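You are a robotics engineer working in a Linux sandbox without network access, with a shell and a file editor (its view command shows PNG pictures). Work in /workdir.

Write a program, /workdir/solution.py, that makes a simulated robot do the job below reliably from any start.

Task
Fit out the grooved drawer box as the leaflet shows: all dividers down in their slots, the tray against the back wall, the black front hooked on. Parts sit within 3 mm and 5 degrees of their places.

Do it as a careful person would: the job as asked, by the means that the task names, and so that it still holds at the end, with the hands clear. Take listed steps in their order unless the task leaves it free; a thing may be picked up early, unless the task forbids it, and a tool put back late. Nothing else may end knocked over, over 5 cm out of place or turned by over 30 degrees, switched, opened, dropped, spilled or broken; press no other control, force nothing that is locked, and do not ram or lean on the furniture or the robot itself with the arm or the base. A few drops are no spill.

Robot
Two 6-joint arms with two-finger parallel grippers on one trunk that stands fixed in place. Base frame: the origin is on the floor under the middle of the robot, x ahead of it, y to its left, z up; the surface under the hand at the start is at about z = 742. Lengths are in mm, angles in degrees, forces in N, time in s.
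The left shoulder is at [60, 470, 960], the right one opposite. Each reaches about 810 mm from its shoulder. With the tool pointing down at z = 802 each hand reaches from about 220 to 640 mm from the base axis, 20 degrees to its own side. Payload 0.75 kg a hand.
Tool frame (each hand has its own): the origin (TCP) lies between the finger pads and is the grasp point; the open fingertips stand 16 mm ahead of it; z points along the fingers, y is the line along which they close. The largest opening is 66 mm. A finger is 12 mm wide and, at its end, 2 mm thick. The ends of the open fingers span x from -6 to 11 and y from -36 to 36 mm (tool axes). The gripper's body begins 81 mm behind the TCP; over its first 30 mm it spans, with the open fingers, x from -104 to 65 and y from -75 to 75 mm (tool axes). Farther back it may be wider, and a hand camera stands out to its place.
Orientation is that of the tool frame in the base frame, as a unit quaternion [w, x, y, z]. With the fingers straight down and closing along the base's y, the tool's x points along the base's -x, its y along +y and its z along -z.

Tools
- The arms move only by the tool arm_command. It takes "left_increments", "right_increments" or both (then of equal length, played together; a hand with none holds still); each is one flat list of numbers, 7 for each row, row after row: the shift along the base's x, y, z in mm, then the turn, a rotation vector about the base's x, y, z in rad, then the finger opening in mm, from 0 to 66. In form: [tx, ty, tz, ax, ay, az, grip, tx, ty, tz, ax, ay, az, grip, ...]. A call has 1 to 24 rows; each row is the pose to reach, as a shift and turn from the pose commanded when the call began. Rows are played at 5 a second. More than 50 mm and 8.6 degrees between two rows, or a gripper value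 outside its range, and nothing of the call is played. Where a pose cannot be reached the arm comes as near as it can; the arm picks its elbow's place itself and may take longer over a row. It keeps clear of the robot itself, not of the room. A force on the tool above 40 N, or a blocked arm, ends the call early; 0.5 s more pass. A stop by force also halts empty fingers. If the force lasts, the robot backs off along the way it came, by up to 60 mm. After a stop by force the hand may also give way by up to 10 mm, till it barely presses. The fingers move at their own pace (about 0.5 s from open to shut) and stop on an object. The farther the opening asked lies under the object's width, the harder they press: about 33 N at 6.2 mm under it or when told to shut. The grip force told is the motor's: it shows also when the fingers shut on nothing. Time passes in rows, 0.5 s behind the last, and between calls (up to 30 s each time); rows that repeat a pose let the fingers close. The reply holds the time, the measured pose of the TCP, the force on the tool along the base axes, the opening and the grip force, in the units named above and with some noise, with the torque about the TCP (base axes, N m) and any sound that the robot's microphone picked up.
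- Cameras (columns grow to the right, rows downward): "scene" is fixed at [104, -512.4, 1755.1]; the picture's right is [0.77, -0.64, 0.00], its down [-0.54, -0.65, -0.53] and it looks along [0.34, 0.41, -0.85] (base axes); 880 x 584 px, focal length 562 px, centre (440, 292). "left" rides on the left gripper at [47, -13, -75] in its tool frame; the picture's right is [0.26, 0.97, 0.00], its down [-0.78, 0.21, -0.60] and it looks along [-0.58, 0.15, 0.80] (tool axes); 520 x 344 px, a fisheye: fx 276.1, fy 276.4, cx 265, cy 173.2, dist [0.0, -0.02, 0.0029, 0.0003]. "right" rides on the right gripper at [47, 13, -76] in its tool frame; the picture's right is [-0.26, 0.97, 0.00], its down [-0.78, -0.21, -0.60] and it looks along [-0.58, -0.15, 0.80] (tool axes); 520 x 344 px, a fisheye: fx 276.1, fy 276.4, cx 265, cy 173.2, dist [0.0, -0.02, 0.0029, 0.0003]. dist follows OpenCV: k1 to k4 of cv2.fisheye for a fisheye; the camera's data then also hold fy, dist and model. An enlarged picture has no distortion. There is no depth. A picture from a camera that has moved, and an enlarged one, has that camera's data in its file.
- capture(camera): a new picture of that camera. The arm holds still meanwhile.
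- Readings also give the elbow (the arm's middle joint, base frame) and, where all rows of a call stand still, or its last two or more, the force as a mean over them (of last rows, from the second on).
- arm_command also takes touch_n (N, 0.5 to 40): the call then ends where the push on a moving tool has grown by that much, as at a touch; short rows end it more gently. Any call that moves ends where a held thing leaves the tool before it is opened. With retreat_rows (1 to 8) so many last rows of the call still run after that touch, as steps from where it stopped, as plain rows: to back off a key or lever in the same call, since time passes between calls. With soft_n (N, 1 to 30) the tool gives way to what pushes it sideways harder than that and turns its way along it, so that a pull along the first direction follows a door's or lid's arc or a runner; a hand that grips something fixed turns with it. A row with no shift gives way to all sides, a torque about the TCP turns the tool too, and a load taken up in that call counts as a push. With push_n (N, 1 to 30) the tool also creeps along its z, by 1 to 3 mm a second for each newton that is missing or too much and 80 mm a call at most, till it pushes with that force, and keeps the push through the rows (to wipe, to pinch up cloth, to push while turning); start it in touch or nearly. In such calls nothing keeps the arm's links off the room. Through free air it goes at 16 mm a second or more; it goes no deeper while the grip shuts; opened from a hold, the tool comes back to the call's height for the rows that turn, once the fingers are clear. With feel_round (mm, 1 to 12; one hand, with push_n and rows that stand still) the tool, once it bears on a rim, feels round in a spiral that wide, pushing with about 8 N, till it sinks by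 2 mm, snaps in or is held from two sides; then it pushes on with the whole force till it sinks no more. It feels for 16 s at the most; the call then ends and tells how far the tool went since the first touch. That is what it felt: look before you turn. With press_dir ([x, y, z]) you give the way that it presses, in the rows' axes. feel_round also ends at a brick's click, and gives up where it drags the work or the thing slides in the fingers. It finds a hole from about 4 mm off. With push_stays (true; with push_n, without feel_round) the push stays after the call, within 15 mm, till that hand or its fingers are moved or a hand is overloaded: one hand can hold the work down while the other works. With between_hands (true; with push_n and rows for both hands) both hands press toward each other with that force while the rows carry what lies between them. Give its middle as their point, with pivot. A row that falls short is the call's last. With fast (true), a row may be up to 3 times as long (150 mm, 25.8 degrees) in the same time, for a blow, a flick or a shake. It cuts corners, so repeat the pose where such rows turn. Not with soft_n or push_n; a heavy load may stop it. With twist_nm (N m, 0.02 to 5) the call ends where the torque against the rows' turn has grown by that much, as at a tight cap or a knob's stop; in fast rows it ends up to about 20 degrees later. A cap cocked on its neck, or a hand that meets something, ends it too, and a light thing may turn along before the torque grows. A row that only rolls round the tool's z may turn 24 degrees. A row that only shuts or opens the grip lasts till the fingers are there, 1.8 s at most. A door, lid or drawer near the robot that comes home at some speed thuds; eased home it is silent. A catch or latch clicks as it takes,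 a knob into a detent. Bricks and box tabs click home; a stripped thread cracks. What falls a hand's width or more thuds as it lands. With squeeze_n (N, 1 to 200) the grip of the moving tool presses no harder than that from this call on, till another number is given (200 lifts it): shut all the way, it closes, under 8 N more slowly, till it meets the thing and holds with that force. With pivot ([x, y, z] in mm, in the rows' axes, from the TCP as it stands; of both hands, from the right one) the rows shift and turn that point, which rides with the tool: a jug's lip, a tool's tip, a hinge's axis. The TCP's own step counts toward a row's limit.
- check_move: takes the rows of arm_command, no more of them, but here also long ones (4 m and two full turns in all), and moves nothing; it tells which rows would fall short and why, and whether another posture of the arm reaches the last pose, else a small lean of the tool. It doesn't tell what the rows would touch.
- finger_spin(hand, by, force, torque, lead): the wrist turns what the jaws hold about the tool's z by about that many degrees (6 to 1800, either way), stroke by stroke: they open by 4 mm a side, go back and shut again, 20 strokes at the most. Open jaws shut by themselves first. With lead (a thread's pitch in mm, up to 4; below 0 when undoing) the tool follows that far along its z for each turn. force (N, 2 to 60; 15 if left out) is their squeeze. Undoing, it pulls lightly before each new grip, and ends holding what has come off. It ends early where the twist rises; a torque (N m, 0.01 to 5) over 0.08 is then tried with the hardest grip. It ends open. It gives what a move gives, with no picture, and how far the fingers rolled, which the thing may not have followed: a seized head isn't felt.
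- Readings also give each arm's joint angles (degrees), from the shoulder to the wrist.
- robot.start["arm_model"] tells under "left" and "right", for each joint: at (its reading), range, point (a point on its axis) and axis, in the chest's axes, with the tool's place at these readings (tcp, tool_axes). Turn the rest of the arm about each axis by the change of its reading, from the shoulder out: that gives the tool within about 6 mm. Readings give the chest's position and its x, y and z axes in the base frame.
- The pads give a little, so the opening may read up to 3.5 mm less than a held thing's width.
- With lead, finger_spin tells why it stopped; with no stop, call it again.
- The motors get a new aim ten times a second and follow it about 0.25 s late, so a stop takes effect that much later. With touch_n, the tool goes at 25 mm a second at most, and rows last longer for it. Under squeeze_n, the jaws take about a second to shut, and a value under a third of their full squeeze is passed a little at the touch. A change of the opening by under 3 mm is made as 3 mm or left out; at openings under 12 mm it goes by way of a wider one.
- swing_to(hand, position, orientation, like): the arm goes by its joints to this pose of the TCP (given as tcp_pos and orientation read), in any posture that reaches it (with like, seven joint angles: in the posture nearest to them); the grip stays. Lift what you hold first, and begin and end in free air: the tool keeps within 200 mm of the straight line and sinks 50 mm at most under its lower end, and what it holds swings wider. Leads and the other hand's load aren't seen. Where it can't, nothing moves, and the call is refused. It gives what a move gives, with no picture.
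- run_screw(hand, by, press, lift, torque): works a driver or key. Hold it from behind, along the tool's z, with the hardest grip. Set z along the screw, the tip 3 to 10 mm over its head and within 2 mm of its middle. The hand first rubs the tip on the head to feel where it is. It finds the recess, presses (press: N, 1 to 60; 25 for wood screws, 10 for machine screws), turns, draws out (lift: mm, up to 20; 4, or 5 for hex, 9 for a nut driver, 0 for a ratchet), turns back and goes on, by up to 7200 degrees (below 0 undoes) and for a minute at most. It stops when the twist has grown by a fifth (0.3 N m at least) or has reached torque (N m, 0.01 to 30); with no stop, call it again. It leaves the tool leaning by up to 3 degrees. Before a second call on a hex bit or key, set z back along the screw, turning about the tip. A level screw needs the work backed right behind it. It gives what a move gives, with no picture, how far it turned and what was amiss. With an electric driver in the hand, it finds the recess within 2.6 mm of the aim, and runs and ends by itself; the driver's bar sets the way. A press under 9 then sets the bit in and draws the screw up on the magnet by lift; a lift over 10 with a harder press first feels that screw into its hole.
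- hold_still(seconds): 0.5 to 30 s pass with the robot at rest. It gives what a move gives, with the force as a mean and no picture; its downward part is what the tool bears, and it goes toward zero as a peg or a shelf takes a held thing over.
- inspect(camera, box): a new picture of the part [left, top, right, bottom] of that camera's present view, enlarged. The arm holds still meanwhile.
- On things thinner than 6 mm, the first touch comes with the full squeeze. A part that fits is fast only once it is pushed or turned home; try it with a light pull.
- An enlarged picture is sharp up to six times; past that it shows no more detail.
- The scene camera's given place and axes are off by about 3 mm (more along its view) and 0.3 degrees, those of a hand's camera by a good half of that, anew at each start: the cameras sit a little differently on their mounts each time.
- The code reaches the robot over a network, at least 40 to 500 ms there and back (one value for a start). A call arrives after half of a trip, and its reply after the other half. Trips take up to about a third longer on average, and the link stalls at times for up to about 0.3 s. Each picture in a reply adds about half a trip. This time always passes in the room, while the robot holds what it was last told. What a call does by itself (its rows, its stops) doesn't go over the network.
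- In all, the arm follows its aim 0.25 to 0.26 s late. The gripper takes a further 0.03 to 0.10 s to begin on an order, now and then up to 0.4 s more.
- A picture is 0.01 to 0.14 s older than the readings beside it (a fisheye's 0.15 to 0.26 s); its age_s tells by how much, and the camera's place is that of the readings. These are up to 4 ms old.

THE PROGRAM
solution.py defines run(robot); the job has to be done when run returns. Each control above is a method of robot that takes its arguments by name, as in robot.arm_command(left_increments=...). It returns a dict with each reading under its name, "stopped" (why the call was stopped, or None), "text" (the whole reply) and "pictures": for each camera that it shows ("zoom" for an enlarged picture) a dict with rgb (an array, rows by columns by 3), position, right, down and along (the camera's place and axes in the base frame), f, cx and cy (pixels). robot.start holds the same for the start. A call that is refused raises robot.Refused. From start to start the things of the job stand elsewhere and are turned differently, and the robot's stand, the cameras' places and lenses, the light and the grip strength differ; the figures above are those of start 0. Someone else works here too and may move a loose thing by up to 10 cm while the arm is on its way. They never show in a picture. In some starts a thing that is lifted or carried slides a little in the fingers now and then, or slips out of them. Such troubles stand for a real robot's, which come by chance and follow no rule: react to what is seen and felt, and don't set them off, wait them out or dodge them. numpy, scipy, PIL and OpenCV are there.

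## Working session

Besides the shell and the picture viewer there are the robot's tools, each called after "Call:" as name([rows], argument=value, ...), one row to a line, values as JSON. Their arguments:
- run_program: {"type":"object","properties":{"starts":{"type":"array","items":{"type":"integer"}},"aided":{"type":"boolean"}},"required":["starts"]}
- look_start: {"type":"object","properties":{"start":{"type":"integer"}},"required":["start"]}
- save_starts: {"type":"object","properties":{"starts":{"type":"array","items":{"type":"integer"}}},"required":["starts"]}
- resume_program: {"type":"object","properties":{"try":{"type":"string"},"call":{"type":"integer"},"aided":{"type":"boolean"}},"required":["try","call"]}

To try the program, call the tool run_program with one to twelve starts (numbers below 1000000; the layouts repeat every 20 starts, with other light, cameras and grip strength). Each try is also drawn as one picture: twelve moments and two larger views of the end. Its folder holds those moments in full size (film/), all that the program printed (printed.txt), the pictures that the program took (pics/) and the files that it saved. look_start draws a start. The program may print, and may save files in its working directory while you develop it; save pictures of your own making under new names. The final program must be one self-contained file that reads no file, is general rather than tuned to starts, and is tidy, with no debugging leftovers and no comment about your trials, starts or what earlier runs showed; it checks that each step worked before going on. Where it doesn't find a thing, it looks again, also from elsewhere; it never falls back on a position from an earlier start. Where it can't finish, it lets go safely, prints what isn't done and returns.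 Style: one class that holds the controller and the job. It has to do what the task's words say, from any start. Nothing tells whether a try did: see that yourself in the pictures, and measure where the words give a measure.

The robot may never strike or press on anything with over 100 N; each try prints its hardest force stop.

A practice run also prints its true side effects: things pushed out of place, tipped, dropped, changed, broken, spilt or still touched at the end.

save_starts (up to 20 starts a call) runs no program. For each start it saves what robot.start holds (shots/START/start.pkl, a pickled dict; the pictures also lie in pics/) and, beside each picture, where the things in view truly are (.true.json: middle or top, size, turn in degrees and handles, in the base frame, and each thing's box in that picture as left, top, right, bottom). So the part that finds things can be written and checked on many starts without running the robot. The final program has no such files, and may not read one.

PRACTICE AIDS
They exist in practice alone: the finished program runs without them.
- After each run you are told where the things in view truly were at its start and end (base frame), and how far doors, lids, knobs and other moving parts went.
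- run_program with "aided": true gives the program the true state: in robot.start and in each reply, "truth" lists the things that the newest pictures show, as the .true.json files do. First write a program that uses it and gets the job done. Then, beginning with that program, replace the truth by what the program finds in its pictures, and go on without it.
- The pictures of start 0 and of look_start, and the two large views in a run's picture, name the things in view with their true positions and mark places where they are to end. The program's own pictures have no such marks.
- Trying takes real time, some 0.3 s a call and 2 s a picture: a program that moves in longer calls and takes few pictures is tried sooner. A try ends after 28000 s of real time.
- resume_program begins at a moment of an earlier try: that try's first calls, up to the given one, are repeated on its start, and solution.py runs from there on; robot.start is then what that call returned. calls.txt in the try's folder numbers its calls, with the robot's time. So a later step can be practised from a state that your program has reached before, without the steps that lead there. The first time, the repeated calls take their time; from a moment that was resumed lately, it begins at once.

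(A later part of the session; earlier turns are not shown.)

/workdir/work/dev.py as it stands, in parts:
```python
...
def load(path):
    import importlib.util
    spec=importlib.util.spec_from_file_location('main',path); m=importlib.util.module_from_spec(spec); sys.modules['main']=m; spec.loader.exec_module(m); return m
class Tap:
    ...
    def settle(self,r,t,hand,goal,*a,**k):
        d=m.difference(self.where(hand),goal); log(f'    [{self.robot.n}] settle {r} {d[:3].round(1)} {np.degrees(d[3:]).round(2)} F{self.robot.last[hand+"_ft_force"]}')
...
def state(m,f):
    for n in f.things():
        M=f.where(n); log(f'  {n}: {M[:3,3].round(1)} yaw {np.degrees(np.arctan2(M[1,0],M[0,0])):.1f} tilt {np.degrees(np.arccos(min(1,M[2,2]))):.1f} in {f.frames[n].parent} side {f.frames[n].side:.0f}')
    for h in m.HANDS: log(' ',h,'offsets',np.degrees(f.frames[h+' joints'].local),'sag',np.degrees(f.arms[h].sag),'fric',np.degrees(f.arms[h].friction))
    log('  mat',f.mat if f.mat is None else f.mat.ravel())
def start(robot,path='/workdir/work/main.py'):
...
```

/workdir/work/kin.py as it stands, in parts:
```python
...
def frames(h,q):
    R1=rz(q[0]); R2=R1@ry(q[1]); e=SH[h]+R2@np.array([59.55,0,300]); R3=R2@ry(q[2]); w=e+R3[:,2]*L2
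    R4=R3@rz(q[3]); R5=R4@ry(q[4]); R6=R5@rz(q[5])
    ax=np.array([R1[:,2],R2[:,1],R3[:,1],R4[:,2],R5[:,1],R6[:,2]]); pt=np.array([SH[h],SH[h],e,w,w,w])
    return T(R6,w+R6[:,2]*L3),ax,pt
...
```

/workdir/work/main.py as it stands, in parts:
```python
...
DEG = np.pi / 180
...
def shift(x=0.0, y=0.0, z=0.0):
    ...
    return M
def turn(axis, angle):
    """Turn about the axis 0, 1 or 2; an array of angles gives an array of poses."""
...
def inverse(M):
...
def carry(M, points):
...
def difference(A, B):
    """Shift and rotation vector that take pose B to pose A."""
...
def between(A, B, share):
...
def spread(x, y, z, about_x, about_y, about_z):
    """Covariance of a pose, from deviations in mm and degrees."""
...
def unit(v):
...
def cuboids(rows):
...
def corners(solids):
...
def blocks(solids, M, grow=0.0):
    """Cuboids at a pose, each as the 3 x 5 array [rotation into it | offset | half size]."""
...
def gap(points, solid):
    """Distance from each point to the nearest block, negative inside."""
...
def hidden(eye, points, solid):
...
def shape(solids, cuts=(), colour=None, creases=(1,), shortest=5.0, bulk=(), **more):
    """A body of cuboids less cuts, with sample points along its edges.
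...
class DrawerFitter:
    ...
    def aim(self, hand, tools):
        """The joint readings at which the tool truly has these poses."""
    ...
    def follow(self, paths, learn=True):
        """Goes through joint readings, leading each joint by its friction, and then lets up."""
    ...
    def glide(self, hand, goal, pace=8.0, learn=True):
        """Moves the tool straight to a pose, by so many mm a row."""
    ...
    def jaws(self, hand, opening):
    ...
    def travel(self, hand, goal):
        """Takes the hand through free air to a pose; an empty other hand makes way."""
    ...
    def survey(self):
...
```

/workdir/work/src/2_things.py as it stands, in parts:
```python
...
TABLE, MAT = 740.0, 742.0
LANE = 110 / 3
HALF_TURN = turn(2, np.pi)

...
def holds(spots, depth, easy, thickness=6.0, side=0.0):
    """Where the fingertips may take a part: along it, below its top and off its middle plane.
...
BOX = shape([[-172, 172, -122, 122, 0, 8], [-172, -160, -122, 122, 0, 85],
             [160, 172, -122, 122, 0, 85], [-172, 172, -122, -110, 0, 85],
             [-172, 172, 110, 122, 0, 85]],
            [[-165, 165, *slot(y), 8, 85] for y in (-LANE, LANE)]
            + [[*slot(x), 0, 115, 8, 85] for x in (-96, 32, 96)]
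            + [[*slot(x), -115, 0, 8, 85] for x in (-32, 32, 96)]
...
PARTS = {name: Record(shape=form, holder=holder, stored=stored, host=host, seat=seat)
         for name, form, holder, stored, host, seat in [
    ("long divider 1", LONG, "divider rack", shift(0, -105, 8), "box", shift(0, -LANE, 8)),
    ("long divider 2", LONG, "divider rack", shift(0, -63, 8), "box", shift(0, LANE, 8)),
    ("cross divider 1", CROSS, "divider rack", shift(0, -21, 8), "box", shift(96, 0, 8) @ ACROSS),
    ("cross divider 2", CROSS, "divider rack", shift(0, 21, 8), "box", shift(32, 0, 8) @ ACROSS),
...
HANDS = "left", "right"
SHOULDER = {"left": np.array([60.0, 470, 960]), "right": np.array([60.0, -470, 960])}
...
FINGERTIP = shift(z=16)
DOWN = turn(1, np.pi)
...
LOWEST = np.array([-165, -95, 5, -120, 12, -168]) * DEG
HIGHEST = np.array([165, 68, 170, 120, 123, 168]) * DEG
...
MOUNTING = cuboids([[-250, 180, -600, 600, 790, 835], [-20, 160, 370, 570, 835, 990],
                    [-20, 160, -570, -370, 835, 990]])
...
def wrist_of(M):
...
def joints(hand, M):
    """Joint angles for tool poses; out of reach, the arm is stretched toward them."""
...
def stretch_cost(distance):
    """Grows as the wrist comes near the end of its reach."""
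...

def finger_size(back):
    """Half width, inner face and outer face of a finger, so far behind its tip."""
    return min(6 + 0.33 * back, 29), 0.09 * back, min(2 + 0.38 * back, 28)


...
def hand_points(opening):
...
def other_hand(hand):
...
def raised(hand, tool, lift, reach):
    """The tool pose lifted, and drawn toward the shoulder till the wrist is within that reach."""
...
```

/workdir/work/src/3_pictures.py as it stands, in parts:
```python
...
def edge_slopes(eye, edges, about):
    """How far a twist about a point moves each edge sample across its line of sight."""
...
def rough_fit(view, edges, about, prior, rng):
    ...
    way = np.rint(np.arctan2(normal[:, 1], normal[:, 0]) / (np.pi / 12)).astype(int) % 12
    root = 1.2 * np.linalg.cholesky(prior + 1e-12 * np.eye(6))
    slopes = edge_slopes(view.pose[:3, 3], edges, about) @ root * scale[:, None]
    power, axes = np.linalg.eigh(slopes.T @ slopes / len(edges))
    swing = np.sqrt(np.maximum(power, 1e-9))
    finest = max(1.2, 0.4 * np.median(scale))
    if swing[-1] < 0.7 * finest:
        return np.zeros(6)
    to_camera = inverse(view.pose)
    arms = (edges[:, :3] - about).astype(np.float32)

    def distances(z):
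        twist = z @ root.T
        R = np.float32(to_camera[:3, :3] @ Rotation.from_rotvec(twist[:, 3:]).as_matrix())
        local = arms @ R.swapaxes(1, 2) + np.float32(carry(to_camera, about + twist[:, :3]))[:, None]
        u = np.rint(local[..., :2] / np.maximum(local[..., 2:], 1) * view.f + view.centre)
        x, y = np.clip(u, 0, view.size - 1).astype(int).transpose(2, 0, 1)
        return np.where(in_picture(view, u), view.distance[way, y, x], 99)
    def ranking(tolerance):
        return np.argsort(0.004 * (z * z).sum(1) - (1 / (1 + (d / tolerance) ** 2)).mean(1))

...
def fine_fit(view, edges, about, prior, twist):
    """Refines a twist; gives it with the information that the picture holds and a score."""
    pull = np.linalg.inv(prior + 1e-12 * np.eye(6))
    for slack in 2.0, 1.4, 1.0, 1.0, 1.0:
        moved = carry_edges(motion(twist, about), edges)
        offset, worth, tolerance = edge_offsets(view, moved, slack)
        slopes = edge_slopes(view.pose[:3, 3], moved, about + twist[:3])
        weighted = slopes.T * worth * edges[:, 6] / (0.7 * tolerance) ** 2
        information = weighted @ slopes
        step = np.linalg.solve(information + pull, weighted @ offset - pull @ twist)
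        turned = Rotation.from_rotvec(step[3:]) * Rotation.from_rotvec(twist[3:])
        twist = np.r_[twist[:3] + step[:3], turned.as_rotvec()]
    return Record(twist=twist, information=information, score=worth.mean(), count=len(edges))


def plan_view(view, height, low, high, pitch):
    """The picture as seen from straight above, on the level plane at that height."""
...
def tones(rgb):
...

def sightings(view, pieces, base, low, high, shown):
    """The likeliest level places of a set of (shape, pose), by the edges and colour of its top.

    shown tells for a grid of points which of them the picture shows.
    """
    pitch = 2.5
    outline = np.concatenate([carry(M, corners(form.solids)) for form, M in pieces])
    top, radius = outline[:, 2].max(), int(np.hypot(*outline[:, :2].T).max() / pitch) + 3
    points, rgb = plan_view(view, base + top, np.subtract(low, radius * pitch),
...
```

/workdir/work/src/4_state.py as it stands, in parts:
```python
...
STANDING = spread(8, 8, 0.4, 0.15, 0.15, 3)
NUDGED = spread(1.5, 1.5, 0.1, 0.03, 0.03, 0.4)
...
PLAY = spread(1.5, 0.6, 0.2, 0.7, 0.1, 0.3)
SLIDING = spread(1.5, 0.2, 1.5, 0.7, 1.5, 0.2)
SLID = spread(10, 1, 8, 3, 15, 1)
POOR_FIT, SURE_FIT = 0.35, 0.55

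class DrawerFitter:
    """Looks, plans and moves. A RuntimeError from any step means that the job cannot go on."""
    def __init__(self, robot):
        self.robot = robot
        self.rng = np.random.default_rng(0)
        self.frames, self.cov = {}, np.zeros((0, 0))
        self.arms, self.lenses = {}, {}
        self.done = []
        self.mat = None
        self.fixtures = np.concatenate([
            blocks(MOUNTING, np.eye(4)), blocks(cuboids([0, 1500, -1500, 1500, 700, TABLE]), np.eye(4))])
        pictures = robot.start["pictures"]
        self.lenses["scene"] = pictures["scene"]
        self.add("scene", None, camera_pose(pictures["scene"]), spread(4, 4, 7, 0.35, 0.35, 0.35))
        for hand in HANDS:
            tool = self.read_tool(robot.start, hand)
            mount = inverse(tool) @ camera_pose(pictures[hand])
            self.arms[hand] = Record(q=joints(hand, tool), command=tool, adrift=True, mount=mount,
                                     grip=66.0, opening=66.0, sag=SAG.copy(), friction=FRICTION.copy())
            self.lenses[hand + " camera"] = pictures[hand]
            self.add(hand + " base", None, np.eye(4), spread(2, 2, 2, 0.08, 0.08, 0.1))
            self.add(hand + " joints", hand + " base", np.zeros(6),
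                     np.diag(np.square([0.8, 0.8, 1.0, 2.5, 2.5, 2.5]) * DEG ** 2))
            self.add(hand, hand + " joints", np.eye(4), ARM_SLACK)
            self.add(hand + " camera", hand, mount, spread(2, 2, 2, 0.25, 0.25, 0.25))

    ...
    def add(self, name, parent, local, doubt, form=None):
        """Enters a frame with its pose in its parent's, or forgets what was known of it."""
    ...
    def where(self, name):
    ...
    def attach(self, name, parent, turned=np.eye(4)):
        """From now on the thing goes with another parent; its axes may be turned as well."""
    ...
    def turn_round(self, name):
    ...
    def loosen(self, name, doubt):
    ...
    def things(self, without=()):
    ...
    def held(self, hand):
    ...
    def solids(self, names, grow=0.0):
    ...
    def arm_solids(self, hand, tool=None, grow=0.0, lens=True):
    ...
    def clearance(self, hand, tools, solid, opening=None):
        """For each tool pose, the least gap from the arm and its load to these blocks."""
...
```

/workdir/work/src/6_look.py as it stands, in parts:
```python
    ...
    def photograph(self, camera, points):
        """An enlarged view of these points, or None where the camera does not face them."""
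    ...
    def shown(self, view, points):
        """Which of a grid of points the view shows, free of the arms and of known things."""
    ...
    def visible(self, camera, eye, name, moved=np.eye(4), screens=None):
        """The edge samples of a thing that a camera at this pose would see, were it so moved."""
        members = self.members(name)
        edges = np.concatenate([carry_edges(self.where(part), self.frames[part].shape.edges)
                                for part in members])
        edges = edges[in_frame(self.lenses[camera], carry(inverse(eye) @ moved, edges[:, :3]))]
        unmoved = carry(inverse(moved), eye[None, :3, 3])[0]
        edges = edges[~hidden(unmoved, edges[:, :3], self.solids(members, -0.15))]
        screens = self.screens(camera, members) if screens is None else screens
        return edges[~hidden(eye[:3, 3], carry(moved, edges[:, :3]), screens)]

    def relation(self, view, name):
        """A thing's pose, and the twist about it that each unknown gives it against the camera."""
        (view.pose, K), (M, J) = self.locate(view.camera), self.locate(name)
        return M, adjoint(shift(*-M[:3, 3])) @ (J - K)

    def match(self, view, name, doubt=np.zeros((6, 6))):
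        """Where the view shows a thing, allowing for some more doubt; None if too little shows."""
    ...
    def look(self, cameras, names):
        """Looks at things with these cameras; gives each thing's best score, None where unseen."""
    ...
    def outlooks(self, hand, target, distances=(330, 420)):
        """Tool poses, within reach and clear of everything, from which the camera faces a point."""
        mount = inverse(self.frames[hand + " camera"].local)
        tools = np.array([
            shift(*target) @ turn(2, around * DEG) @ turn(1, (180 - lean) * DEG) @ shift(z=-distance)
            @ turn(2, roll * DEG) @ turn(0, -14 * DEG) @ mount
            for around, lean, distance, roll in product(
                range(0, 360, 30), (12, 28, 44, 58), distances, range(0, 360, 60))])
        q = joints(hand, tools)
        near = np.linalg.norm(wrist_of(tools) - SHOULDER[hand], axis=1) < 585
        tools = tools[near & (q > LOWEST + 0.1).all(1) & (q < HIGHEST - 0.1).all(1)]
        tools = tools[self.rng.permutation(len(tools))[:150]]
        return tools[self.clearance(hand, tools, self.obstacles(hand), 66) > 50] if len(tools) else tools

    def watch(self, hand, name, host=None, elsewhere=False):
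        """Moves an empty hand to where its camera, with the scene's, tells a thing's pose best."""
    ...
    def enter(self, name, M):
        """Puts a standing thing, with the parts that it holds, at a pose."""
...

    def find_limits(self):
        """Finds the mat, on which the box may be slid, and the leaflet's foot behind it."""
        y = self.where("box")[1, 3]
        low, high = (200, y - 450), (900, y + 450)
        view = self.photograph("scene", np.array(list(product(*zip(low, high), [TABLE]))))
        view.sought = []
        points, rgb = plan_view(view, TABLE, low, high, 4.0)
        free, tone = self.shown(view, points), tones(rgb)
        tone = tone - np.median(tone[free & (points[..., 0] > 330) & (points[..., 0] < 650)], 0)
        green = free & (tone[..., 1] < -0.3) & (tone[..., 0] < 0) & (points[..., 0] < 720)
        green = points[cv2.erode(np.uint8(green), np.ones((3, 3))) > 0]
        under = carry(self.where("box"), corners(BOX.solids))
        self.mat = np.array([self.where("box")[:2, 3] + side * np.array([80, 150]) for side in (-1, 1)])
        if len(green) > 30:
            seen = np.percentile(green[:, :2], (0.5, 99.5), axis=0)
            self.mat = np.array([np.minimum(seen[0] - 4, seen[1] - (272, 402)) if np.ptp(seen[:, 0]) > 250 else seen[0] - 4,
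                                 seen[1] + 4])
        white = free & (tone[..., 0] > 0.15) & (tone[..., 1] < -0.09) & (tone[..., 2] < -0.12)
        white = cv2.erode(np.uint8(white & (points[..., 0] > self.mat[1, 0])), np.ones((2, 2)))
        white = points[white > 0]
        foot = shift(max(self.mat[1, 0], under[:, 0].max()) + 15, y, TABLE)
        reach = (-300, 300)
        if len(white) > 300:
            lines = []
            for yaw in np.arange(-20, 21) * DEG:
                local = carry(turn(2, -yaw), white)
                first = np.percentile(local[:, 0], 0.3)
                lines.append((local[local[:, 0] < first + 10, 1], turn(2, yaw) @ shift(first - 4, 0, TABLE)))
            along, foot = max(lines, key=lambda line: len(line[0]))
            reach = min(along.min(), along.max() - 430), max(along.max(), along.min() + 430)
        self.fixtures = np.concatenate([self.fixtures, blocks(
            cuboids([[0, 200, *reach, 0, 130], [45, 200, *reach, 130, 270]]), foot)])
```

View /workdir/work/v.png

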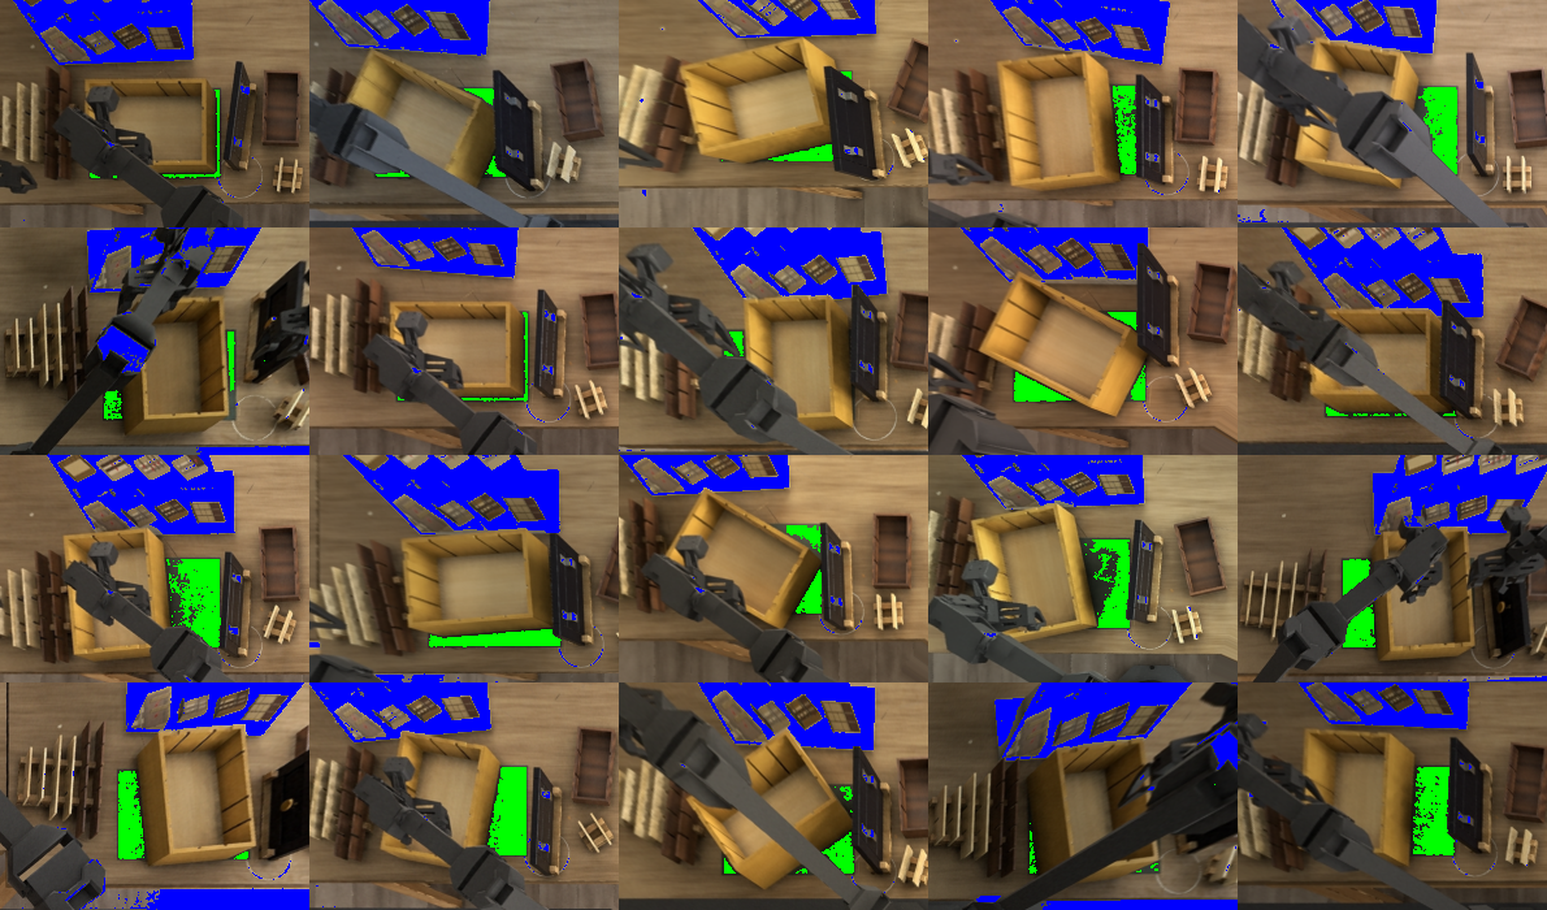

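```bash
cd /workdir/work/src; python3 - <<'E'
s=open('6_look.py').read()
a=s.index('    def find_limits')
s=s[:a]+'''    def find_limits(self):
        """Finds the near edge of the mat and the foot of the leaflet: the box stays between them."""
        x, y = self.where("box")[:2, 3]
        low, high = (220, y - 450), (900, y + 450)
        view = self.photograph("scene", np.array(list(product(*zip(low, high), [TABLE]))))
        view.sought = []
        points, rgb = plan_view(view, TABLE, low, high, 4.0)
        free, tone = self.shown(view, points), tones(rgb)
        light, red, yellow = np.moveaxis(tone - np.median(tone[free & (points[..., 0] < 650)], 0), -1, 0)
        mat = largest(free & (red < -0.21) & (yellow - red > 0.03) & (light < 0))
        self.mat_edge = np.percentile(points[mat][:, 0], 1) if mat.sum() > 60 else x
        self.mat_edge = min(self.mat_edge, x - 90)
        paper = points[largest(free & (light > 0.15) & (red < -0.08) & (yellow < -0.11)
                               & (points[..., 0] > x + 100))]
        foot = shift(carry(self.where("box"), corners(BOX.solids))[:, 0].max() + 30, y, TABLE)
        width = -300, 300
        if len(paper) > 300:
            lines = []
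            for yaw in np.arange(-20, 21) * DEG:
                local = carry(turn(2, -yaw), paper)
                first = np.percentile(local[:, 0], 0.3)
                lines.append((local[local[:, 0] < first + 10, 1], turn(2, yaw) @ shift(first - 3, 0, TABLE)))
            along, foot = max(lines, key=lambda line: len(line[0]))
            width = min(along.min(), along.max() - 430), max(along.max(), along.min() + 430)
        self.fixtures = np.concatenate([self.fixtures, blocks(
            cuboids([[0, 200, *width, 0, 130], [45, 200, *width, 130, 270]]), foot)])

'''
s=s.replace('(12, 28, 44, 58)','(12, 26, 38, 50)')
s=s.replace('''        edges = edges[~hidden(unmoved, edges[:, :3], self.solids(members, -0.15))]
        screens = self.screens(camera, members) if screens is None else screens
        return edges[~hidden(eye[:3, 3], carry(moved, edges[:, :3]), screens)]
''','''        edges = edges[~hidden(unmoved, edges[:, :3], self.solids(members, -0.15))]
        screens = self.screens(camera, members) if screens is None else screens
        edges = edges[~hidden(eye[:3, 3], carry(moved, edges[:, :3]), screens)]
        across = 0.4 * edge_slopes(unmoved, edges, 0)[:, :3]
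        behind = edges[:, :3] + 9 * unit(edges[:, :3] - unmoved)
        crease = np.logical_and(*(hidden(unmoved, behind + side * across, self.solids(members))
                                  for side in (1, -1)))
        edges[crease, 6] *= 0.4
        return edges
''')
open('6_look.py','w').write(s)
s=open('3_pictures.py').read()
s=s.replace('''        return np.argsort(0.004 * (z * z).sum(1) - (1 / (1 + (d / tolerance) ** 2)).mean(1))''','''        return np.argsort(0.004 * (z * z).sum(1) - 1 / (1 + (d / tolerance) ** 2) @ share)''')
s=s.replace('''    to_camera = inverse(view.pose)
''','''    to_camera, share = inverse(view.pose), edges[:, 6] / edges[:, 6].sum()
''')
s=s.replace('''    return Record(twist=twist, information=information, score=worth.mean(), count=len(edges))''','''    return Record(twist=twist, information=information, count=len(edges),
                  score=np.average(worth, weights=edges[:, 6]))''')
s=s.replace('''def sightings(''','''def largest(mask):
    """The largest connected patch of a mask, without its fringe."""
    count, labels, stats, _ = cv2.connectedComponentsWithStats(cv2.erode(np.uint8(mask), np.ones((2, 2))))
    return labels == (1 + stats[1:, cv2.CC_STAT_AREA].argmax() if count > 1 else -1)


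def sightings(''')
open('3_pictures.py','w').write(s)
s=open('4_state.py').read()
s=s.replace("self.mat = None","self.mat_edge = None")
s=s.replace('''        self.fixtures = np.concatenate([
            blocks(MOUNTING, np.eye(4)), blocks(cuboids([0, 1500, -1500, 1500, 700, TABLE]), np.eye(4))])
''','''        self.fixtures = blocks(np.concatenate([TABLE_TOP, MOUNTING]), np.eye(4))
''')
open('4_state.py','w').write(s)
s=open('2_things.py').read()
s=s.replace('LANE = 110 / 3\n','TABLE_TOP = cuboids([0, 1500, -1500, 1500, 700, TABLE])\nLANE = 110 / 3\n')
s+='''def workable(hand, tools):
    """Cost of tool poses for an arm; infinite beyond its reach or its joints' range."""
    q = joints(hand, tools)
    cost = stretch_cost(np.linalg.norm(wrist_of(tools) - SHOULDER[hand], axis=-1))
    return np.where(((q > LOWEST) & (q < HIGHEST)).all(-1), cost, np.inf)


def grips(spots, side, height, tilts):
    """Tool poses that pinch an upright wall from above, leaning along it; with spot and lean."""
    rows = np.array(list(product(spots, np.multiply(tilts, DEG), (0, np.pi))))
    tools = turn(1, rows[:, 1]) @ DOWN @ turn(2, rows[:, 2]) @ inverse(FINGERTIP)
    tools[:, :3, 3] += rows[:, :1] * [1, 0, 0] + [0, side, height]
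    return tools, rows[:, 0], rows[:, 1]


def seat_in_box(name):
    plan = PARTS[name]
    return plan.seat if plan.host == "box" else PARTS[plan.host].seat @ plan.seat


def fitted_before(name):
    """The box and the parts that go in before this one, as blocks in the box's frame."""
    earlier = list(PARTS)[:list(PARTS).index(name)]
    return np.concatenate([blocks(BOX.solids, np.eye(4))]
                          + [blocks(PARTS[part].shape.solids, seat_in_box(part)) for part in earlier])


def ring(x_range, y_range):
    """Points all round a level rectangle."""
    points = np.array(list(product(*(np.linspace(*r, int(np.ptp(r) / 12) + 2) for r in (x_range, y_range)), [0])))
    return points[np.isin(points[:, 0], x_range) | np.isin(points[:, 1], y_range)]


'''
open('2_things.py','w').write(s)
E
cat > 7a_plan.py <<'E'
    # ------------------------------------------------------------ planning

    def options(self, name, hand):
        """The grips, with their costs, that serve both where a part stands and in its seat.

        A grip is the tool's pose in the frame of the part, which may first be turned round.
        """
        form = PARTS[name].shape
        hold = form.holds
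        tools, spot, lean = grips(hold.spots, hold.side, form.height - hold.depth, range(-50, 51, 10))
        room = gap(carry(seat_in_box(name) @ tools, hand_points(hold.thickness + LET_GO)),
                   fitted_before(name)).min(1)
        cost = (spot / hold.easy) ** 2 + (lean / (30 * DEG)) ** 2 + crowding(room)
        around = np.concatenate([self.fixtures, self.solids(self.things([name]))])
        found = []
        for turned in [False] if form.sided else [False, True]:
            at = self.where(name) @ turn(2, np.pi * turned) @ tools
            total = cost + np.maximum(workable(hand, at), workable(hand, shift(z=50) @ at))
            for k in np.nonzero(np.isfinite(total))[0]:
                room = gap(carry(at[k], hand_points(hold.thickness + STRADDLE)), around).min()
                found.append(Record(cost=total[k] + crowding(room), grip=tools[k], turned=turned, hand=hand))
        return [option for option in found if np.isfinite(option.cost)]

    def seat_costs(self, name, boxes):
        """For each pose of the box, the least cost of fitting a part, and the better hand."""
        costs = np.full((2, len(boxes)), np.inf)
        for k, hand in enumerate(HANDS):
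            options = self.options(name, hand)
            if options:
                wrists = wrist_of(seat_in_box(name) @ np.array([option.grip for option in options]))
                level = np.float32(carry(boxes, wrists) - SHOULDER[hand])
                rise = level[..., 2] + PARTS[name].shape.entry + 15
                reach = np.hypot(np.hypot(level[..., 0], level[..., 1]), np.maximum(rise, -level[..., 2]))
                costs[k] = (stretch_cost(reach + 4) + [option.cost for option in options]).min(1)
        return costs.min(0), HANDS[costs.min(1).argmin()]

    def choose(self, name):
        """The best hand and grip for a part, with the box where it is; None if there is none."""
        seat = self.where("box") @ seat_in_box(name)
        around = np.concatenate([self.fixtures, self.solids(self.things([name, "box", *self.done]))])
        options = self.options(name, "left") + self.options(name, "right")
        for option in options:
            hand, at = option.hand, seat @ option.grip
            above = shift(z=PARTS[name].shape.entry + 15) @ at
            start = self.where(name) @ turn(2, np.pi * option.turned) @ option.grip
            option.cost += (max(workable(hand, at), workable(hand, above))
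                            + 0.1 * (joints(hand, at) - joints(hand, start))[5] ** 2
                            + crowding(gap(carry(at, hand_points(40)), around).min() - 6))
        best = min(options, key=lambda option: option.cost, default=None)
        return best if best and np.isfinite(best.cost) else None

    def floor_room(self, boxes, outline):
        """For each pose of the box, the gap from an outline on it to what else is on the table."""
        taken = np.ones((800, 500), np.uint8)
        origin = np.array([0, -800])
        for block in np.concatenate([self.fixtures[1:], self.solids(self.things(["box", *self.done]))]):
            points = (corners([np.c_[-block[:, 4], block[:, 4]]]) - block[:, 3]) @ block[:, :3]
            cv2.fillConvexPoly(taken, cv2.convexHull(np.int32(np.rint((points[:, :2] - origin) / 2))), 0)
        distance = 2 * (cv2.distanceTransform(taken, cv2.DIST_L2, 5)
                        - cv2.distanceTransform(1 - taken, cv2.DIST_L2, 5))
        room = []
        for some in np.array_split(boxes, 20):
            cells = np.clip(np.rint((carry(some, outline)[..., :2] - origin) / 2), 0, (499, 799)).astype(int)
            room.append(distance[cells[..., 1], cells[..., 0]].min(1))
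        return np.concatenate(room)

    def box_route(self, names):
        """Poses along which to slide the box for the coming parts; none if it stands well."""
        size = 25, 33, 72
        cells = np.indices(size).reshape(3, -1).T
        start = np.ravel_multi_index((12, 16, 0), size)
        M = self.where("box")
        boxes = turn(2, np.arctan2(M[1, 0], M[0, 0]) + cells[:, 2] * 5 * DEG)
        boxes[:, :3, 3] = np.c_[M[:2, 3] + (cells[:, :2] - (12, 16)) * 12.0, np.full(len(cells), MAT)]
        room = self.floor_room(boxes, ring((-172, 172), (-122, 122)))
        room = np.minimum(room, boxes[:, 0, 3] - self.mat_edge - 20)
        free = room >= min(4, room[start])
        toll = 1 + (np.maximum(22 - room, 0) / 8) ** 2
        ways = []
        for step in list(product((-1, 0, 1), repeat=3))[14:]:
            to = np.ravel_multi_index((cells + step).T, size, mode=("clip", "clip", "wrap"))
            at = np.nonzero(free & free[to])[0]
            ways.append((0.05 * np.linalg.norm(step) * (toll[at] + toll[to[at]]) / 2, at, to[at]))
        weight, at, to = map(np.concatenate, zip(*ways))
        graph = coo_matrix((weight, (at, to)), shape=(len(cells),) * 2)
        effort, previous = dijkstra(graph, directed=False, indices=start, return_predecessors=True)
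        ends = np.nonzero(np.isfinite(effort) & (cells[:, 2] % 2 == 0) & (cells[:, :2].sum(1) % 2 == 0))[0]
        total = effort[ends] + WORTH_A_MOVE * (ends != start) + 0.2 * toll[ends]
        weight, first = 1.0, None
        for name in names:
            cost, hand = self.seat_costs(name, boxes[ends])
            if name == "front":
                cost += crowding(self.floor_room(boxes[ends], ring((-215, -172), (-135, 135))) / 2)
            weight = 0.1 if first not in (None, hand) else weight
            total += weight * np.minimum(cost, 7) if first else cost
            first, weight = first or hand, min(weight, 0.6)
        if not np.isfinite(total.min()):
            raise RuntimeError(f"the box has no place where the {names[0]} can be put in")
        path = [ends[total.argmin()]]
        while path[-1] != start:
            path.append(previous[path[-1]])
        path = boxes[path[::-1]]
        smooth = [between(b, between(a, c, 0.5), 0.5) for a, b, c in zip(path, path[1:], path[2:])]
        return [path[0], *smooth, path[-1]] if len(path) > 1 else []

    def wall_grips(self, hand, path):
        """Pinches on the box's walls, with how many poses of a path each can follow and its cost."""
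        tools, lean = [], []
        for quarter in range(4):
            spots, side = (range(-135, 136, 45), -116) if quarter % 2 == 0 else (range(-80, 81, 40), -166)
            some = grips(spots, side, 65, (-40, -20, 0, 20, 40))
            tools.extend(turn(2, quarter * np.pi / 2) @ some[0])
            lean.extend(some[2])
        points = hand_points(12 + STRADDLE)
        inside = self.solids(["box", *self.done])
        around = np.concatenate([self.fixtures, self.solids(self.things(["box", *self.done]))])
        found = []
        for tool, angle in zip(tools, lean):
            along = np.array(path) @ tool
            cost = workable(hand, along)
            cost[1:][np.abs(np.diff(joints(hand, along)[:, 5])) > 1] = np.inf
            if (np.isfinite(cost[1] + workable(hand, shift(z=35) @ along[0]))
                    and gap(carry(along[0], points), inside).min() > 5):
                cost[gap(carry(along, points), around).min(1) < 10] = np.inf
                count = np.argmin(np.r_[np.isfinite(cost), False])
                if count > 1:
                    found.append(Record(grip=tool, count=count, hand=hand,
                                        cost=0.5 * cost[:count].max() + (angle / (35 * DEG)) ** 2))
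        return found

    def drag_grips(self, path):
        """The pinches, one for each hand if that can be, that take the box farthest along a path."""
        left, right = ([] if self.held(hand) else self.wall_grips(hand, path) for hand in HANDS)
        pairs = []
        for a, b in product(left, right):
            apart = np.linalg.norm((a.grip - b.grip)[:2, 3])
            if apart > 150:
                count = min(a.count, b.count)
                pairs.append((a.cost + b.cost + 250 / apart + 2 * (count < len(path)) - 0.5 * count, count, a, b))
        for _, count, a, b in sorted(pairs, key=lambda pair: pair[0])[:200]:
            if all(self.clearance("left", (M @ a.grip)[None], self.arm_solids("right", M @ b.grip))[0] > 35
                   for M in (path[0], path[count // 2], path[count - 1])):
                return count, [a, b]
        if not left + right:
            raise RuntimeError("no hand can take hold of the box")
        best = min(left + right, key=lambda one: one.cost - 0.5 * min(one.count, 6))
        return min(best.count, 6), [best]

E
cat > 7b_job.py <<'E'
    # ------------------------------------------------------------ the job

    def look_before_taking(self, hand, names, goal):
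        """Brings the open hand over its goal and checks with its own camera what stands there."""
        self.jaws(hand, 66)
        self.travel(hand, raised(hand, goal, 95, 594))
        return self.look(["scene", hand + " camera"], names)

    def take(self, hand, goal, thickness, depth):
        """Lowers the fingers astride a wall and shuts them; tells whether they hold it."""
        self.jaws(hand, thickness + STRADDLE)
        above = shift(z=depth + 12) @ goal
        self.glide(hand, above, 15)
        self.settle(hand, above, 2.0)
        self.glide(hand, goal, 6, learn=False)
        if abs(difference(self.where(hand), goal)[2]) < 6:
            self.settle(hand, goal, 1.2, tries=2)
        if abs(difference(self.where(hand), goal)[2]) < 4 and -3.5 < self.jaws(hand, 0) - thickness < 3:
            return True
        self.withdraw(hand, thickness + STRADDLE)
        return False

    def withdraw(self, hand, opening, rise=45):
        self.jaws(hand, opening)
        self.glide(hand, shift(z=rise) @ self.where(hand), 10, learn=False)

    def drag(self, path):
        """Slides the box along as much of a path as one hold on its walls allows."""
        count, pinches = self.drag_grips(path)
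        holding = []
        for pinch in pinches:
            self.look_before_taking(pinch.hand, ["box"], self.where("box") @ pinch.grip)
        if np.abs(difference(self.where("box"), path[0])[:2]).max() > 12:
            return
        for pinch in pinches:
            if self.take(pinch.hand, self.where("box") @ pinch.grip, 12, 20):
                holding.append(pinch.hand)
        if len(holding) == len(pinches):
            grip = {hand: inverse(path[0]) @ self.where(hand) for hand in holding}
            poses = np.array([between(a, b, share) for a, b in zip(path, path[1:count]) for share in (0.5, 1)])
            self.follow({hand: self.aim(hand, shift(z=-1) @ poses @ grip[hand]) for hand in holding}, learn=False)
            M = between(*[self.where(hand) @ inverse(grip[hand]) for hand in (holding[0], holding[-1])], 0.5)
            self.add("box", None, shift(*M[:2, 3], MAT) @ turn(2, np.arctan2(M[1, 0], M[0, 0])), STANDING)
        for hand in holding:
            self.jaws(hand, 12 + STRADDLE)
        for hand in holding:
            self.withdraw(hand, 12 + STRADDLE, 60)
        self.jaws(pinches[0].hand, 66)
        self.look(["scene", pinches[0].hand + " camera"], ["box"])

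    def shift_box(self, name):
        """Slides the box till this part, and the next ones if possible, can be put in."""
        coming = list(PARTS)[list(PARTS).index(name):]
        for _ in range(6):
            path = self.box_route(coming)
            if not path:
                return
            self.drag(path)

    def pick(self, name):
        """Takes a part and lifts it clear; gives the hand, or None if that failed."""
        option = self.choose(name)
        if option is None:
            return None
        hand, form = option.hand, PARTS[name].shape
        if option.turned:
            self.turn_round(name)
        before = self.where(name)
        holder = self.frames[name].parent
        self.look_before_taking(hand, [holder, name] if holder else [name], before @ option.grip)
        change = difference(self.where(name), before)
        if np.linalg.norm(change[:3]) > 20 or np.linalg.norm(change[3:]) > 0.15:
            return None
        if not self.take(hand, self.where(name) @ option.grip, form.holds.thickness, form.holds.depth):
            return None
        seen = inverse(self.where(name)) @ self.where(hand)
        grip = option.grip.copy()
        grip[[0, 2], 3] = seen[[0, 2], 3]
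        self.add(name, hand, inverse(grip), np.zeros((6, 6)))
        self.loosen(name, GRIPPED)
        self.glide(hand, shift(z=60) @ self.where(hand), 8, learn=False)
        return hand

    def ends(self, name):
        """How far the two lower ends of a part are from their seats: along, across and above."""
        plan = PARTS[name]
        ends = np.array([[-plan.shape.length / 2, 0, 0], [plan.shape.length / 2, 0, 0]])
        return carry(inverse(self.where(plan.host) @ plan.seat) @ self.where(name), ends) - ends

    def observe(self, name, hand):
        """Looks at a part and at what it goes into, after either may have shifted."""
        host = PARTS[name].host
        self.loosen(name, SLIDING)
        self.loosen("box", NUDGED)
        if host != "box":
            self.loosen(host, NUDGED)
        self.look([other_hand(hand) + " camera", "scene"], list(dict.fromkeys(["box", host, name])))
        return self.ends(name)

    def insert(self, name, hand):
        plan = PARTS[name]
        form = plan.shape
        frame = self.frames[name]

        def tool(height, aside=0.0):
            return self.where(plan.host) @ plan.seat @ shift(0, aside, height) @ inverse(frame.local)

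        def line_up(height, aside, tolerance):
            ends = carry(frame.local, np.array([[-form.length / 2, 0, 0], [form.length / 2, 0, 0]]))
            return self.settle(hand, tool(height, aside), tolerance, ends, 6)

        aside = {"tray": -5.0, "front": 0.0}.get(name, 0.0)
        self.travel(hand, tool(form.entry + 28, -15 if name == "front" else aside))
        self.watch(other_hand(hand), name, plan.host)
        self.observe(name, hand)
        line_up(form.entry + 15, -5 if name == "front" else aside, 2.5)
        self.observe(name, hand)
        for attempt in range(6):
            line_up(form.entry + 5, aside, 0.7)
            off = self.observe(name, hand)
            if np.abs(off[:, :2] - [0, aside]).max() > 1.2 and attempt < 4:
                continue
            self.glide(hand, tool(form.entry - 9, aside), 3, learn=False)
            off = self.observe(name, hand)
            if off[:, 2].max() < form.entry - 4:
                break
            self.glide(hand, shift(z=14) @ self.where(hand), 5, learn=False)
            self.observe(name, hand)
        else:
            return False
        for height in [h for h in (48, 26, 10) if h < form.entry - 15] + [-1.5]:
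            self.glide(hand, tool(height, aside), 5, learn=False)
            off = self.observe(name, hand)
        if name == "tray":
            self.glide(hand, tool(0, 3), 3, learn=False)
            off = self.observe(name, hand)
        self.attach(name, plan.host)
        self.withdraw(hand, form.holds.thickness + LET_GO, 70)
        off = self.observe(name, hand)
        return np.abs(off).max() < 3

    def work(self):
        self.survey()
        for name in PARTS:
            for _ in range(4):
                self.shift_box(name)
                hand = self.pick(name)
                if hand:
                    break
            else:
                raise RuntimeError(f"the {name} could not be picked up")
            if not self.insert(name, hand):
                raise RuntimeError(f"the {name} did not go in")
            self.done.append(name)

E
python3 - <<'E'
s=open('4_state.py').read()
s=s.replace('POOR_FIT, SURE_FIT','''GRIPPED = spread(2.5, 1.5, 2.5, 2.5, 2.5, 1)
STRADDLE, LET_GO = 27, 14
WORTH_A_MOVE = 1.5
POOR_FIT, SURE_FIT''')
open('4_state.py','w').write(s)
s=open('2_things.py').read()
s=s.replace('def finger_size','''def crowding(room):
    """Grows as a gap gets narrow."""
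    return np.where(room > 2.5, (np.maximum(8 - room, 0) / 5) ** 2, np.inf)


def finger_size''')
open('2_things.py','w').write(s)
E
cd ..; sed -i "s/log('  mat',f.mat if f.mat is None else f.mat.ravel())/log('  mat',f.mat_edge,'leaflet',(-f.fixtures[-2][:,3]@f.fixtures[-2][:,:3]-100*f.fixtures[-2][0,:3]).round(0),f.fixtures[-2][:,4])/" dev.py; python3 dev.py
cat > t3.py <<'E'
# offline planning test from the true layouts
import pickle,json,sys,time
from main import *
np.set_printoptions(precision=2,suppress=True,linewidth=200)
LEAF=dict(enumerate([700,725,780,700,730,697,742,660,722,612,655,652,772,735,648,745,720,652,655,752]))
MATC=dict(enumerate([490,490,540,495,495,440,500,445,500,450,445,445,548,500,440,495,500,445,445,500]))
class R: pass
def setup(s):
    r=R(); r.start=pickle.load(open(f'../shots/{s}/start.pkl','rb')); f=DrawerFitter(r)
    t={}
    for c in ('scene','left','right'):
        for x in json.load(open(f'../shots/{s}/pics/000_{c}.true.json'))['things']:
            if x['centre'] not in [y['centre'] for y in t.get(x['name'],[])]: t.setdefault(x['name'],[]).append(x)
    P=lambda x,z,a=0:shift(*x['centre'][:2],z)@turn(2,(x['yaw']+a)*DEG)
    f.enter('box',P(t['grooved drawer box'][0],742)); f.enter('tray',P(t['top tray'][0],740,90)); f.enter('front holder',P(t['hook-on drawer front'][0],740,-90))
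    l=min(t['long divider'],key=lambda x:x['centre'][1]); f.enter('divider rack',P(l,740)@shift(0,105))
    l=max(t['tray divider'],key=lambda x:x['centre'][1]); f.enter('small holder',P(l,740)@shift(0,-22))
    f.mat_edge=MATC[s]-140
    f.fixtures=np.concatenate([f.fixtures,blocks(cuboids([[0,200,-250,250,0,130],[45,200,-250,250,130,270]]),shift(LEAF[s]-3,-50,740))])
    return f
def show(M): return f'({M[0,3]:.0f},{M[1,3]:.0f},{np.degrees(np.arctan2(M[1,0],M[0,0])):.0f})'
if __name__=='__main__':
  for s in map(int,sys.argv[1:]):
    f=setup(s); out=[show(f.where('box'))]; t0=time.time()
    try:
      for k,name in enumerate(PARTS):
        for i in range(6):
            path=f.box_route(list(PARTS)[k:])
            if not path: break
            n,p=f.drag_grips(path); f.add('box',None,path[n-1],STANDING); out.append(f'>{len(p)}h{show(path[n-1])}r{f.floor_room(np.array(path[:n]*20),ring((-172,172),(-122,122))).min():.0f}')
        o=f.choose(name); tip=(o.grip@FINGERTIP)[:3,3]
        out.append(f'{name[0]}{o.hand[0].upper()}{tip[0]:.0f}/{np.degrees(np.arcsin(o.grip[0,2])):.0f}:{o.cost:.1f}')
        f.add(name,PARTS[name].host,PARTS[name].seat,PLAY); f.done.append(name)
    except RuntimeError as e: out.append(str(e))
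    print(s,' '.join(out),f'{time.time()-t0:.0f}s',flush=True)
E
export OMP_NUM_THREADS=1; python3 t3.py $(seq 0 9) > o1 2>&1 & python3 t3.py $(seq 10 19) > o2 2>&1; wait; cat o1 o2
```

```text
0 (495,-35,-90) >2h(387,25,-110)r13 lL0/0:0.2 lL-12/10:0.8 cL-56/10:0.6 cL0/10:0.1 sL21/0:0.8 sL-28/0:0.2 >2h(411,-95,0)r20 tR0/-10:0.6 tR-7/20:1.1 tR0/10:0.1 fR0/0:0.1 16s
1 (489,36,65) >2h(393,36,75)r37 lL12/-10:0.4 lL0/0:0.1 cL0/0:0.0 cL0/0:0.0 sL-28/10:0.4 sL21/-10:0.6 >2h(417,-60,-5)r18 tR0/-10:0.2 tR0/40:2.2 tR-7/10:0.3 fR0/0:0.1 20s
2 (559,-80,-76) >2h(427,28,-106)r10 the box has no place where the long divider 1 can be put in 4s
3 (491,-2,-173) >2h(407,58,-173)r20 lL-12/0:0.3 lL12/-10:0.2 cL0/0:0.1 cL0/0:0.1 sL21/0:0.5 sL-28/20:1.0 >2h(395,-50,167)r20 tR0/0:0.0 tR0/0:0.1 tR0/0:0.1 fR0/30:1.6 16s
4 (506,45,170) >2h(410,45,-170)r27 lL0/0:0.0 lL12/-20:0.6 cL0/0:0.0 cL0/0:0.0 sL21/0:0.7 sL-35/20:0.8 >2h(410,-51,160)r26 tR0/0:0.0 tR14/-10:1.0 tR0/0:0.3 fR0/30:1.7 14s
5 (437,-45,-177) >2h(377,39,-177)r18 lL-76/-10:1.4 lL12/-10:0.2 cL0/0:0.1 cL0/0:0.1 sL21/0:0.6 sL-28/20:0.8 >2h(365,-69,103)r18 tR0/0:0.1 tR-7/0:0.3 tR0/20:0.8 fR0/0:1.0 17s
6 (495,-35,-90) >2h(399,37,-170)r24 lL0/0:0.2 lL12/-20:0.6 cL0/0:0.0 cL0/0:0.0 sL21/0:0.7 sL-28/20:0.8 >2h(399,-59,160)r16 tR0/0:0.0 tR0/0:0.2 tR0/0:0.2 fR0/20:1.2 15s
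7 (446,-140,-177) >2h(386,40,-177)r25 lL0/0:0.0 lL12/-10:0.2 cL0/0:0.1 cL0/0:0.1 sL21/0:0.6 sL-35/20:0.9 >2h(398,-92,163)r18 tR0/0:0.0 tR0/0:0.1 tR0/0:0.1 fR0/20:1.0 19s
8 (496,-34,63) >2h(400,62,-177)r22 lL0/0:0.0 lL0/-10:0.2 cL0/0:0.0 cL0/0:0.0 sL21/0:0.7 sL-28/20:0.7 >2h(400,-82,-67)r20 tR0/10:1.0 tR-7/0:0.2 tR0/0:0.1 fR0/-30:1.0 17s
9 (445,-35,-90) >2h(373,37,-110)r19 lL0/0:0.2 lL0/10:0.4 cL0/20:0.5 cL-14/0:0.1 sL21/0:0.7 sL21/0:0.1 tR0/0:0.1 tR7/0:0.1 tR0/0:0.0 >2h(361,-47,-80)r6 fR0/-50:4.3 15s
10 (446,59,5) lL-12/20:0.5 lL0/0:0.0 cL56/-20:1.6 cL7/-10:0.4 sL-28/10:0.4 sL21/0:0.7 >2h(422,-109,-5)r18 tR0/0:0.6 tR0/20:0.8 tR0/10:0.1 fR0/0:0.1 18s
11 (476,-121,-86) >2h(368,-13,-176)r8 lL-52/-10:1.3 lL12/-30:1.3 cL0/0:0.1 cL-14/0:0.2 sL21/0:0.5 sL-28/30:2.1 >2h(380,-145,174)r8 tR0/0:0.0 tR0/0:0.1 tR0/0:0.1 fR0/20:0.8 21s
12 (550,35,60) >2h(442,95,80)r25 lL0/-10:0.4 lL0/0:0.2 cL0/0:0.0 cL0/0:0.0 sL-28/10:0.3 sL28/0:0.7 >2h(442,-73,-0)r6 tR0/-20:0.7 tR0/40:2.2 tR0/20:1.0 fR0/0:0.1 16s
13 (507,81,-168) >2h(411,81,-158)r26 lL0/0:0.1 lL0/-10:0.3 cL0/0:0.0 cL0/0:0.0 sL21/0:0.9 sL-28/10:0.3 tR-8/20:1.0 tR0/0:0.0 >2h(423,9,-23)r26 >2h(423,-39,-3)r32 tR-7/20:1.0 fR0/0:0.1 14s
14 (447,-89,3) >2h(351,7,83)r18 lL0/-10:1.1 lL0/0:0.1 cL0/0:0.0 cL0/0:0.0 sL-35/10:0.6 sL28/-10:2.1 >2h(351,-65,93)r21 tR0/0:0.1 tR0/10:0.3 tR0/20:0.9 fR0/10:0.8 15s
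15 (517,-114,-175) >2h(385,18,175)r16 lL-64/-30:2.2 lL12/-10:0.4 cL-14/0:0.2 cL-7/0:0.1 sL-35/-10:0.8 sL-28/30:1.9 >2h(409,-102,145)r16 tR0/10:0.1 tR0/0:0.2 tR0/0:0.2 fR0/10:0.7 16s
16 (495,11,170) >2h(399,59,-170)r24 lL0/0:0.0 lL12/-10:0.2 cL0/0:0.0 cL0/0:0.0 sL21/0:0.7 sL-21/20:0.6 >2h(411,-49,160)r24 tR-8/0:0.1 tR0/0:0.2 tR0/-10:0.3 fR0/30:1.4 16s
17 (459,-69,-55) >2h(363,3,-105)r-12 lL12/0:0.2 lL-12/10:0.6 cL-56/20:1.3 cL-7/10:0.2 sL21/0:0.7 sL-28/0:0.2 >2h(411,-93,-65)r18 tR0/0:0.7 tR7/-20:0.6 tR0/0:0.2 fR0/-20:0.5 15s
18 (448,-3,-173) >2h(388,33,-173)r18 lL0/0:0.0 lL0/-20:0.5 cL0/0:0.0 cL0/0:0.1 sL21/0:0.6 sL-21/20:0.9 >2h(376,-75,107)r22 tR0/0:0.1 tR0/0:0.2 tR-7/20:0.8 fR0/0:0.9 16s
19 (502,31,177) >2h(406,79,-173)r27 lL0/0:0.0 lL12/0:0.1 cL0/0:0.1 cL0/0:0.1 sL21/0:0.6 sL-42/10:0.8 >2h(394,-53,157)r8 tR0/0:0.0 tR0/0:0.1 tR0/0:0.2 fR0/20:0.9 17s
```

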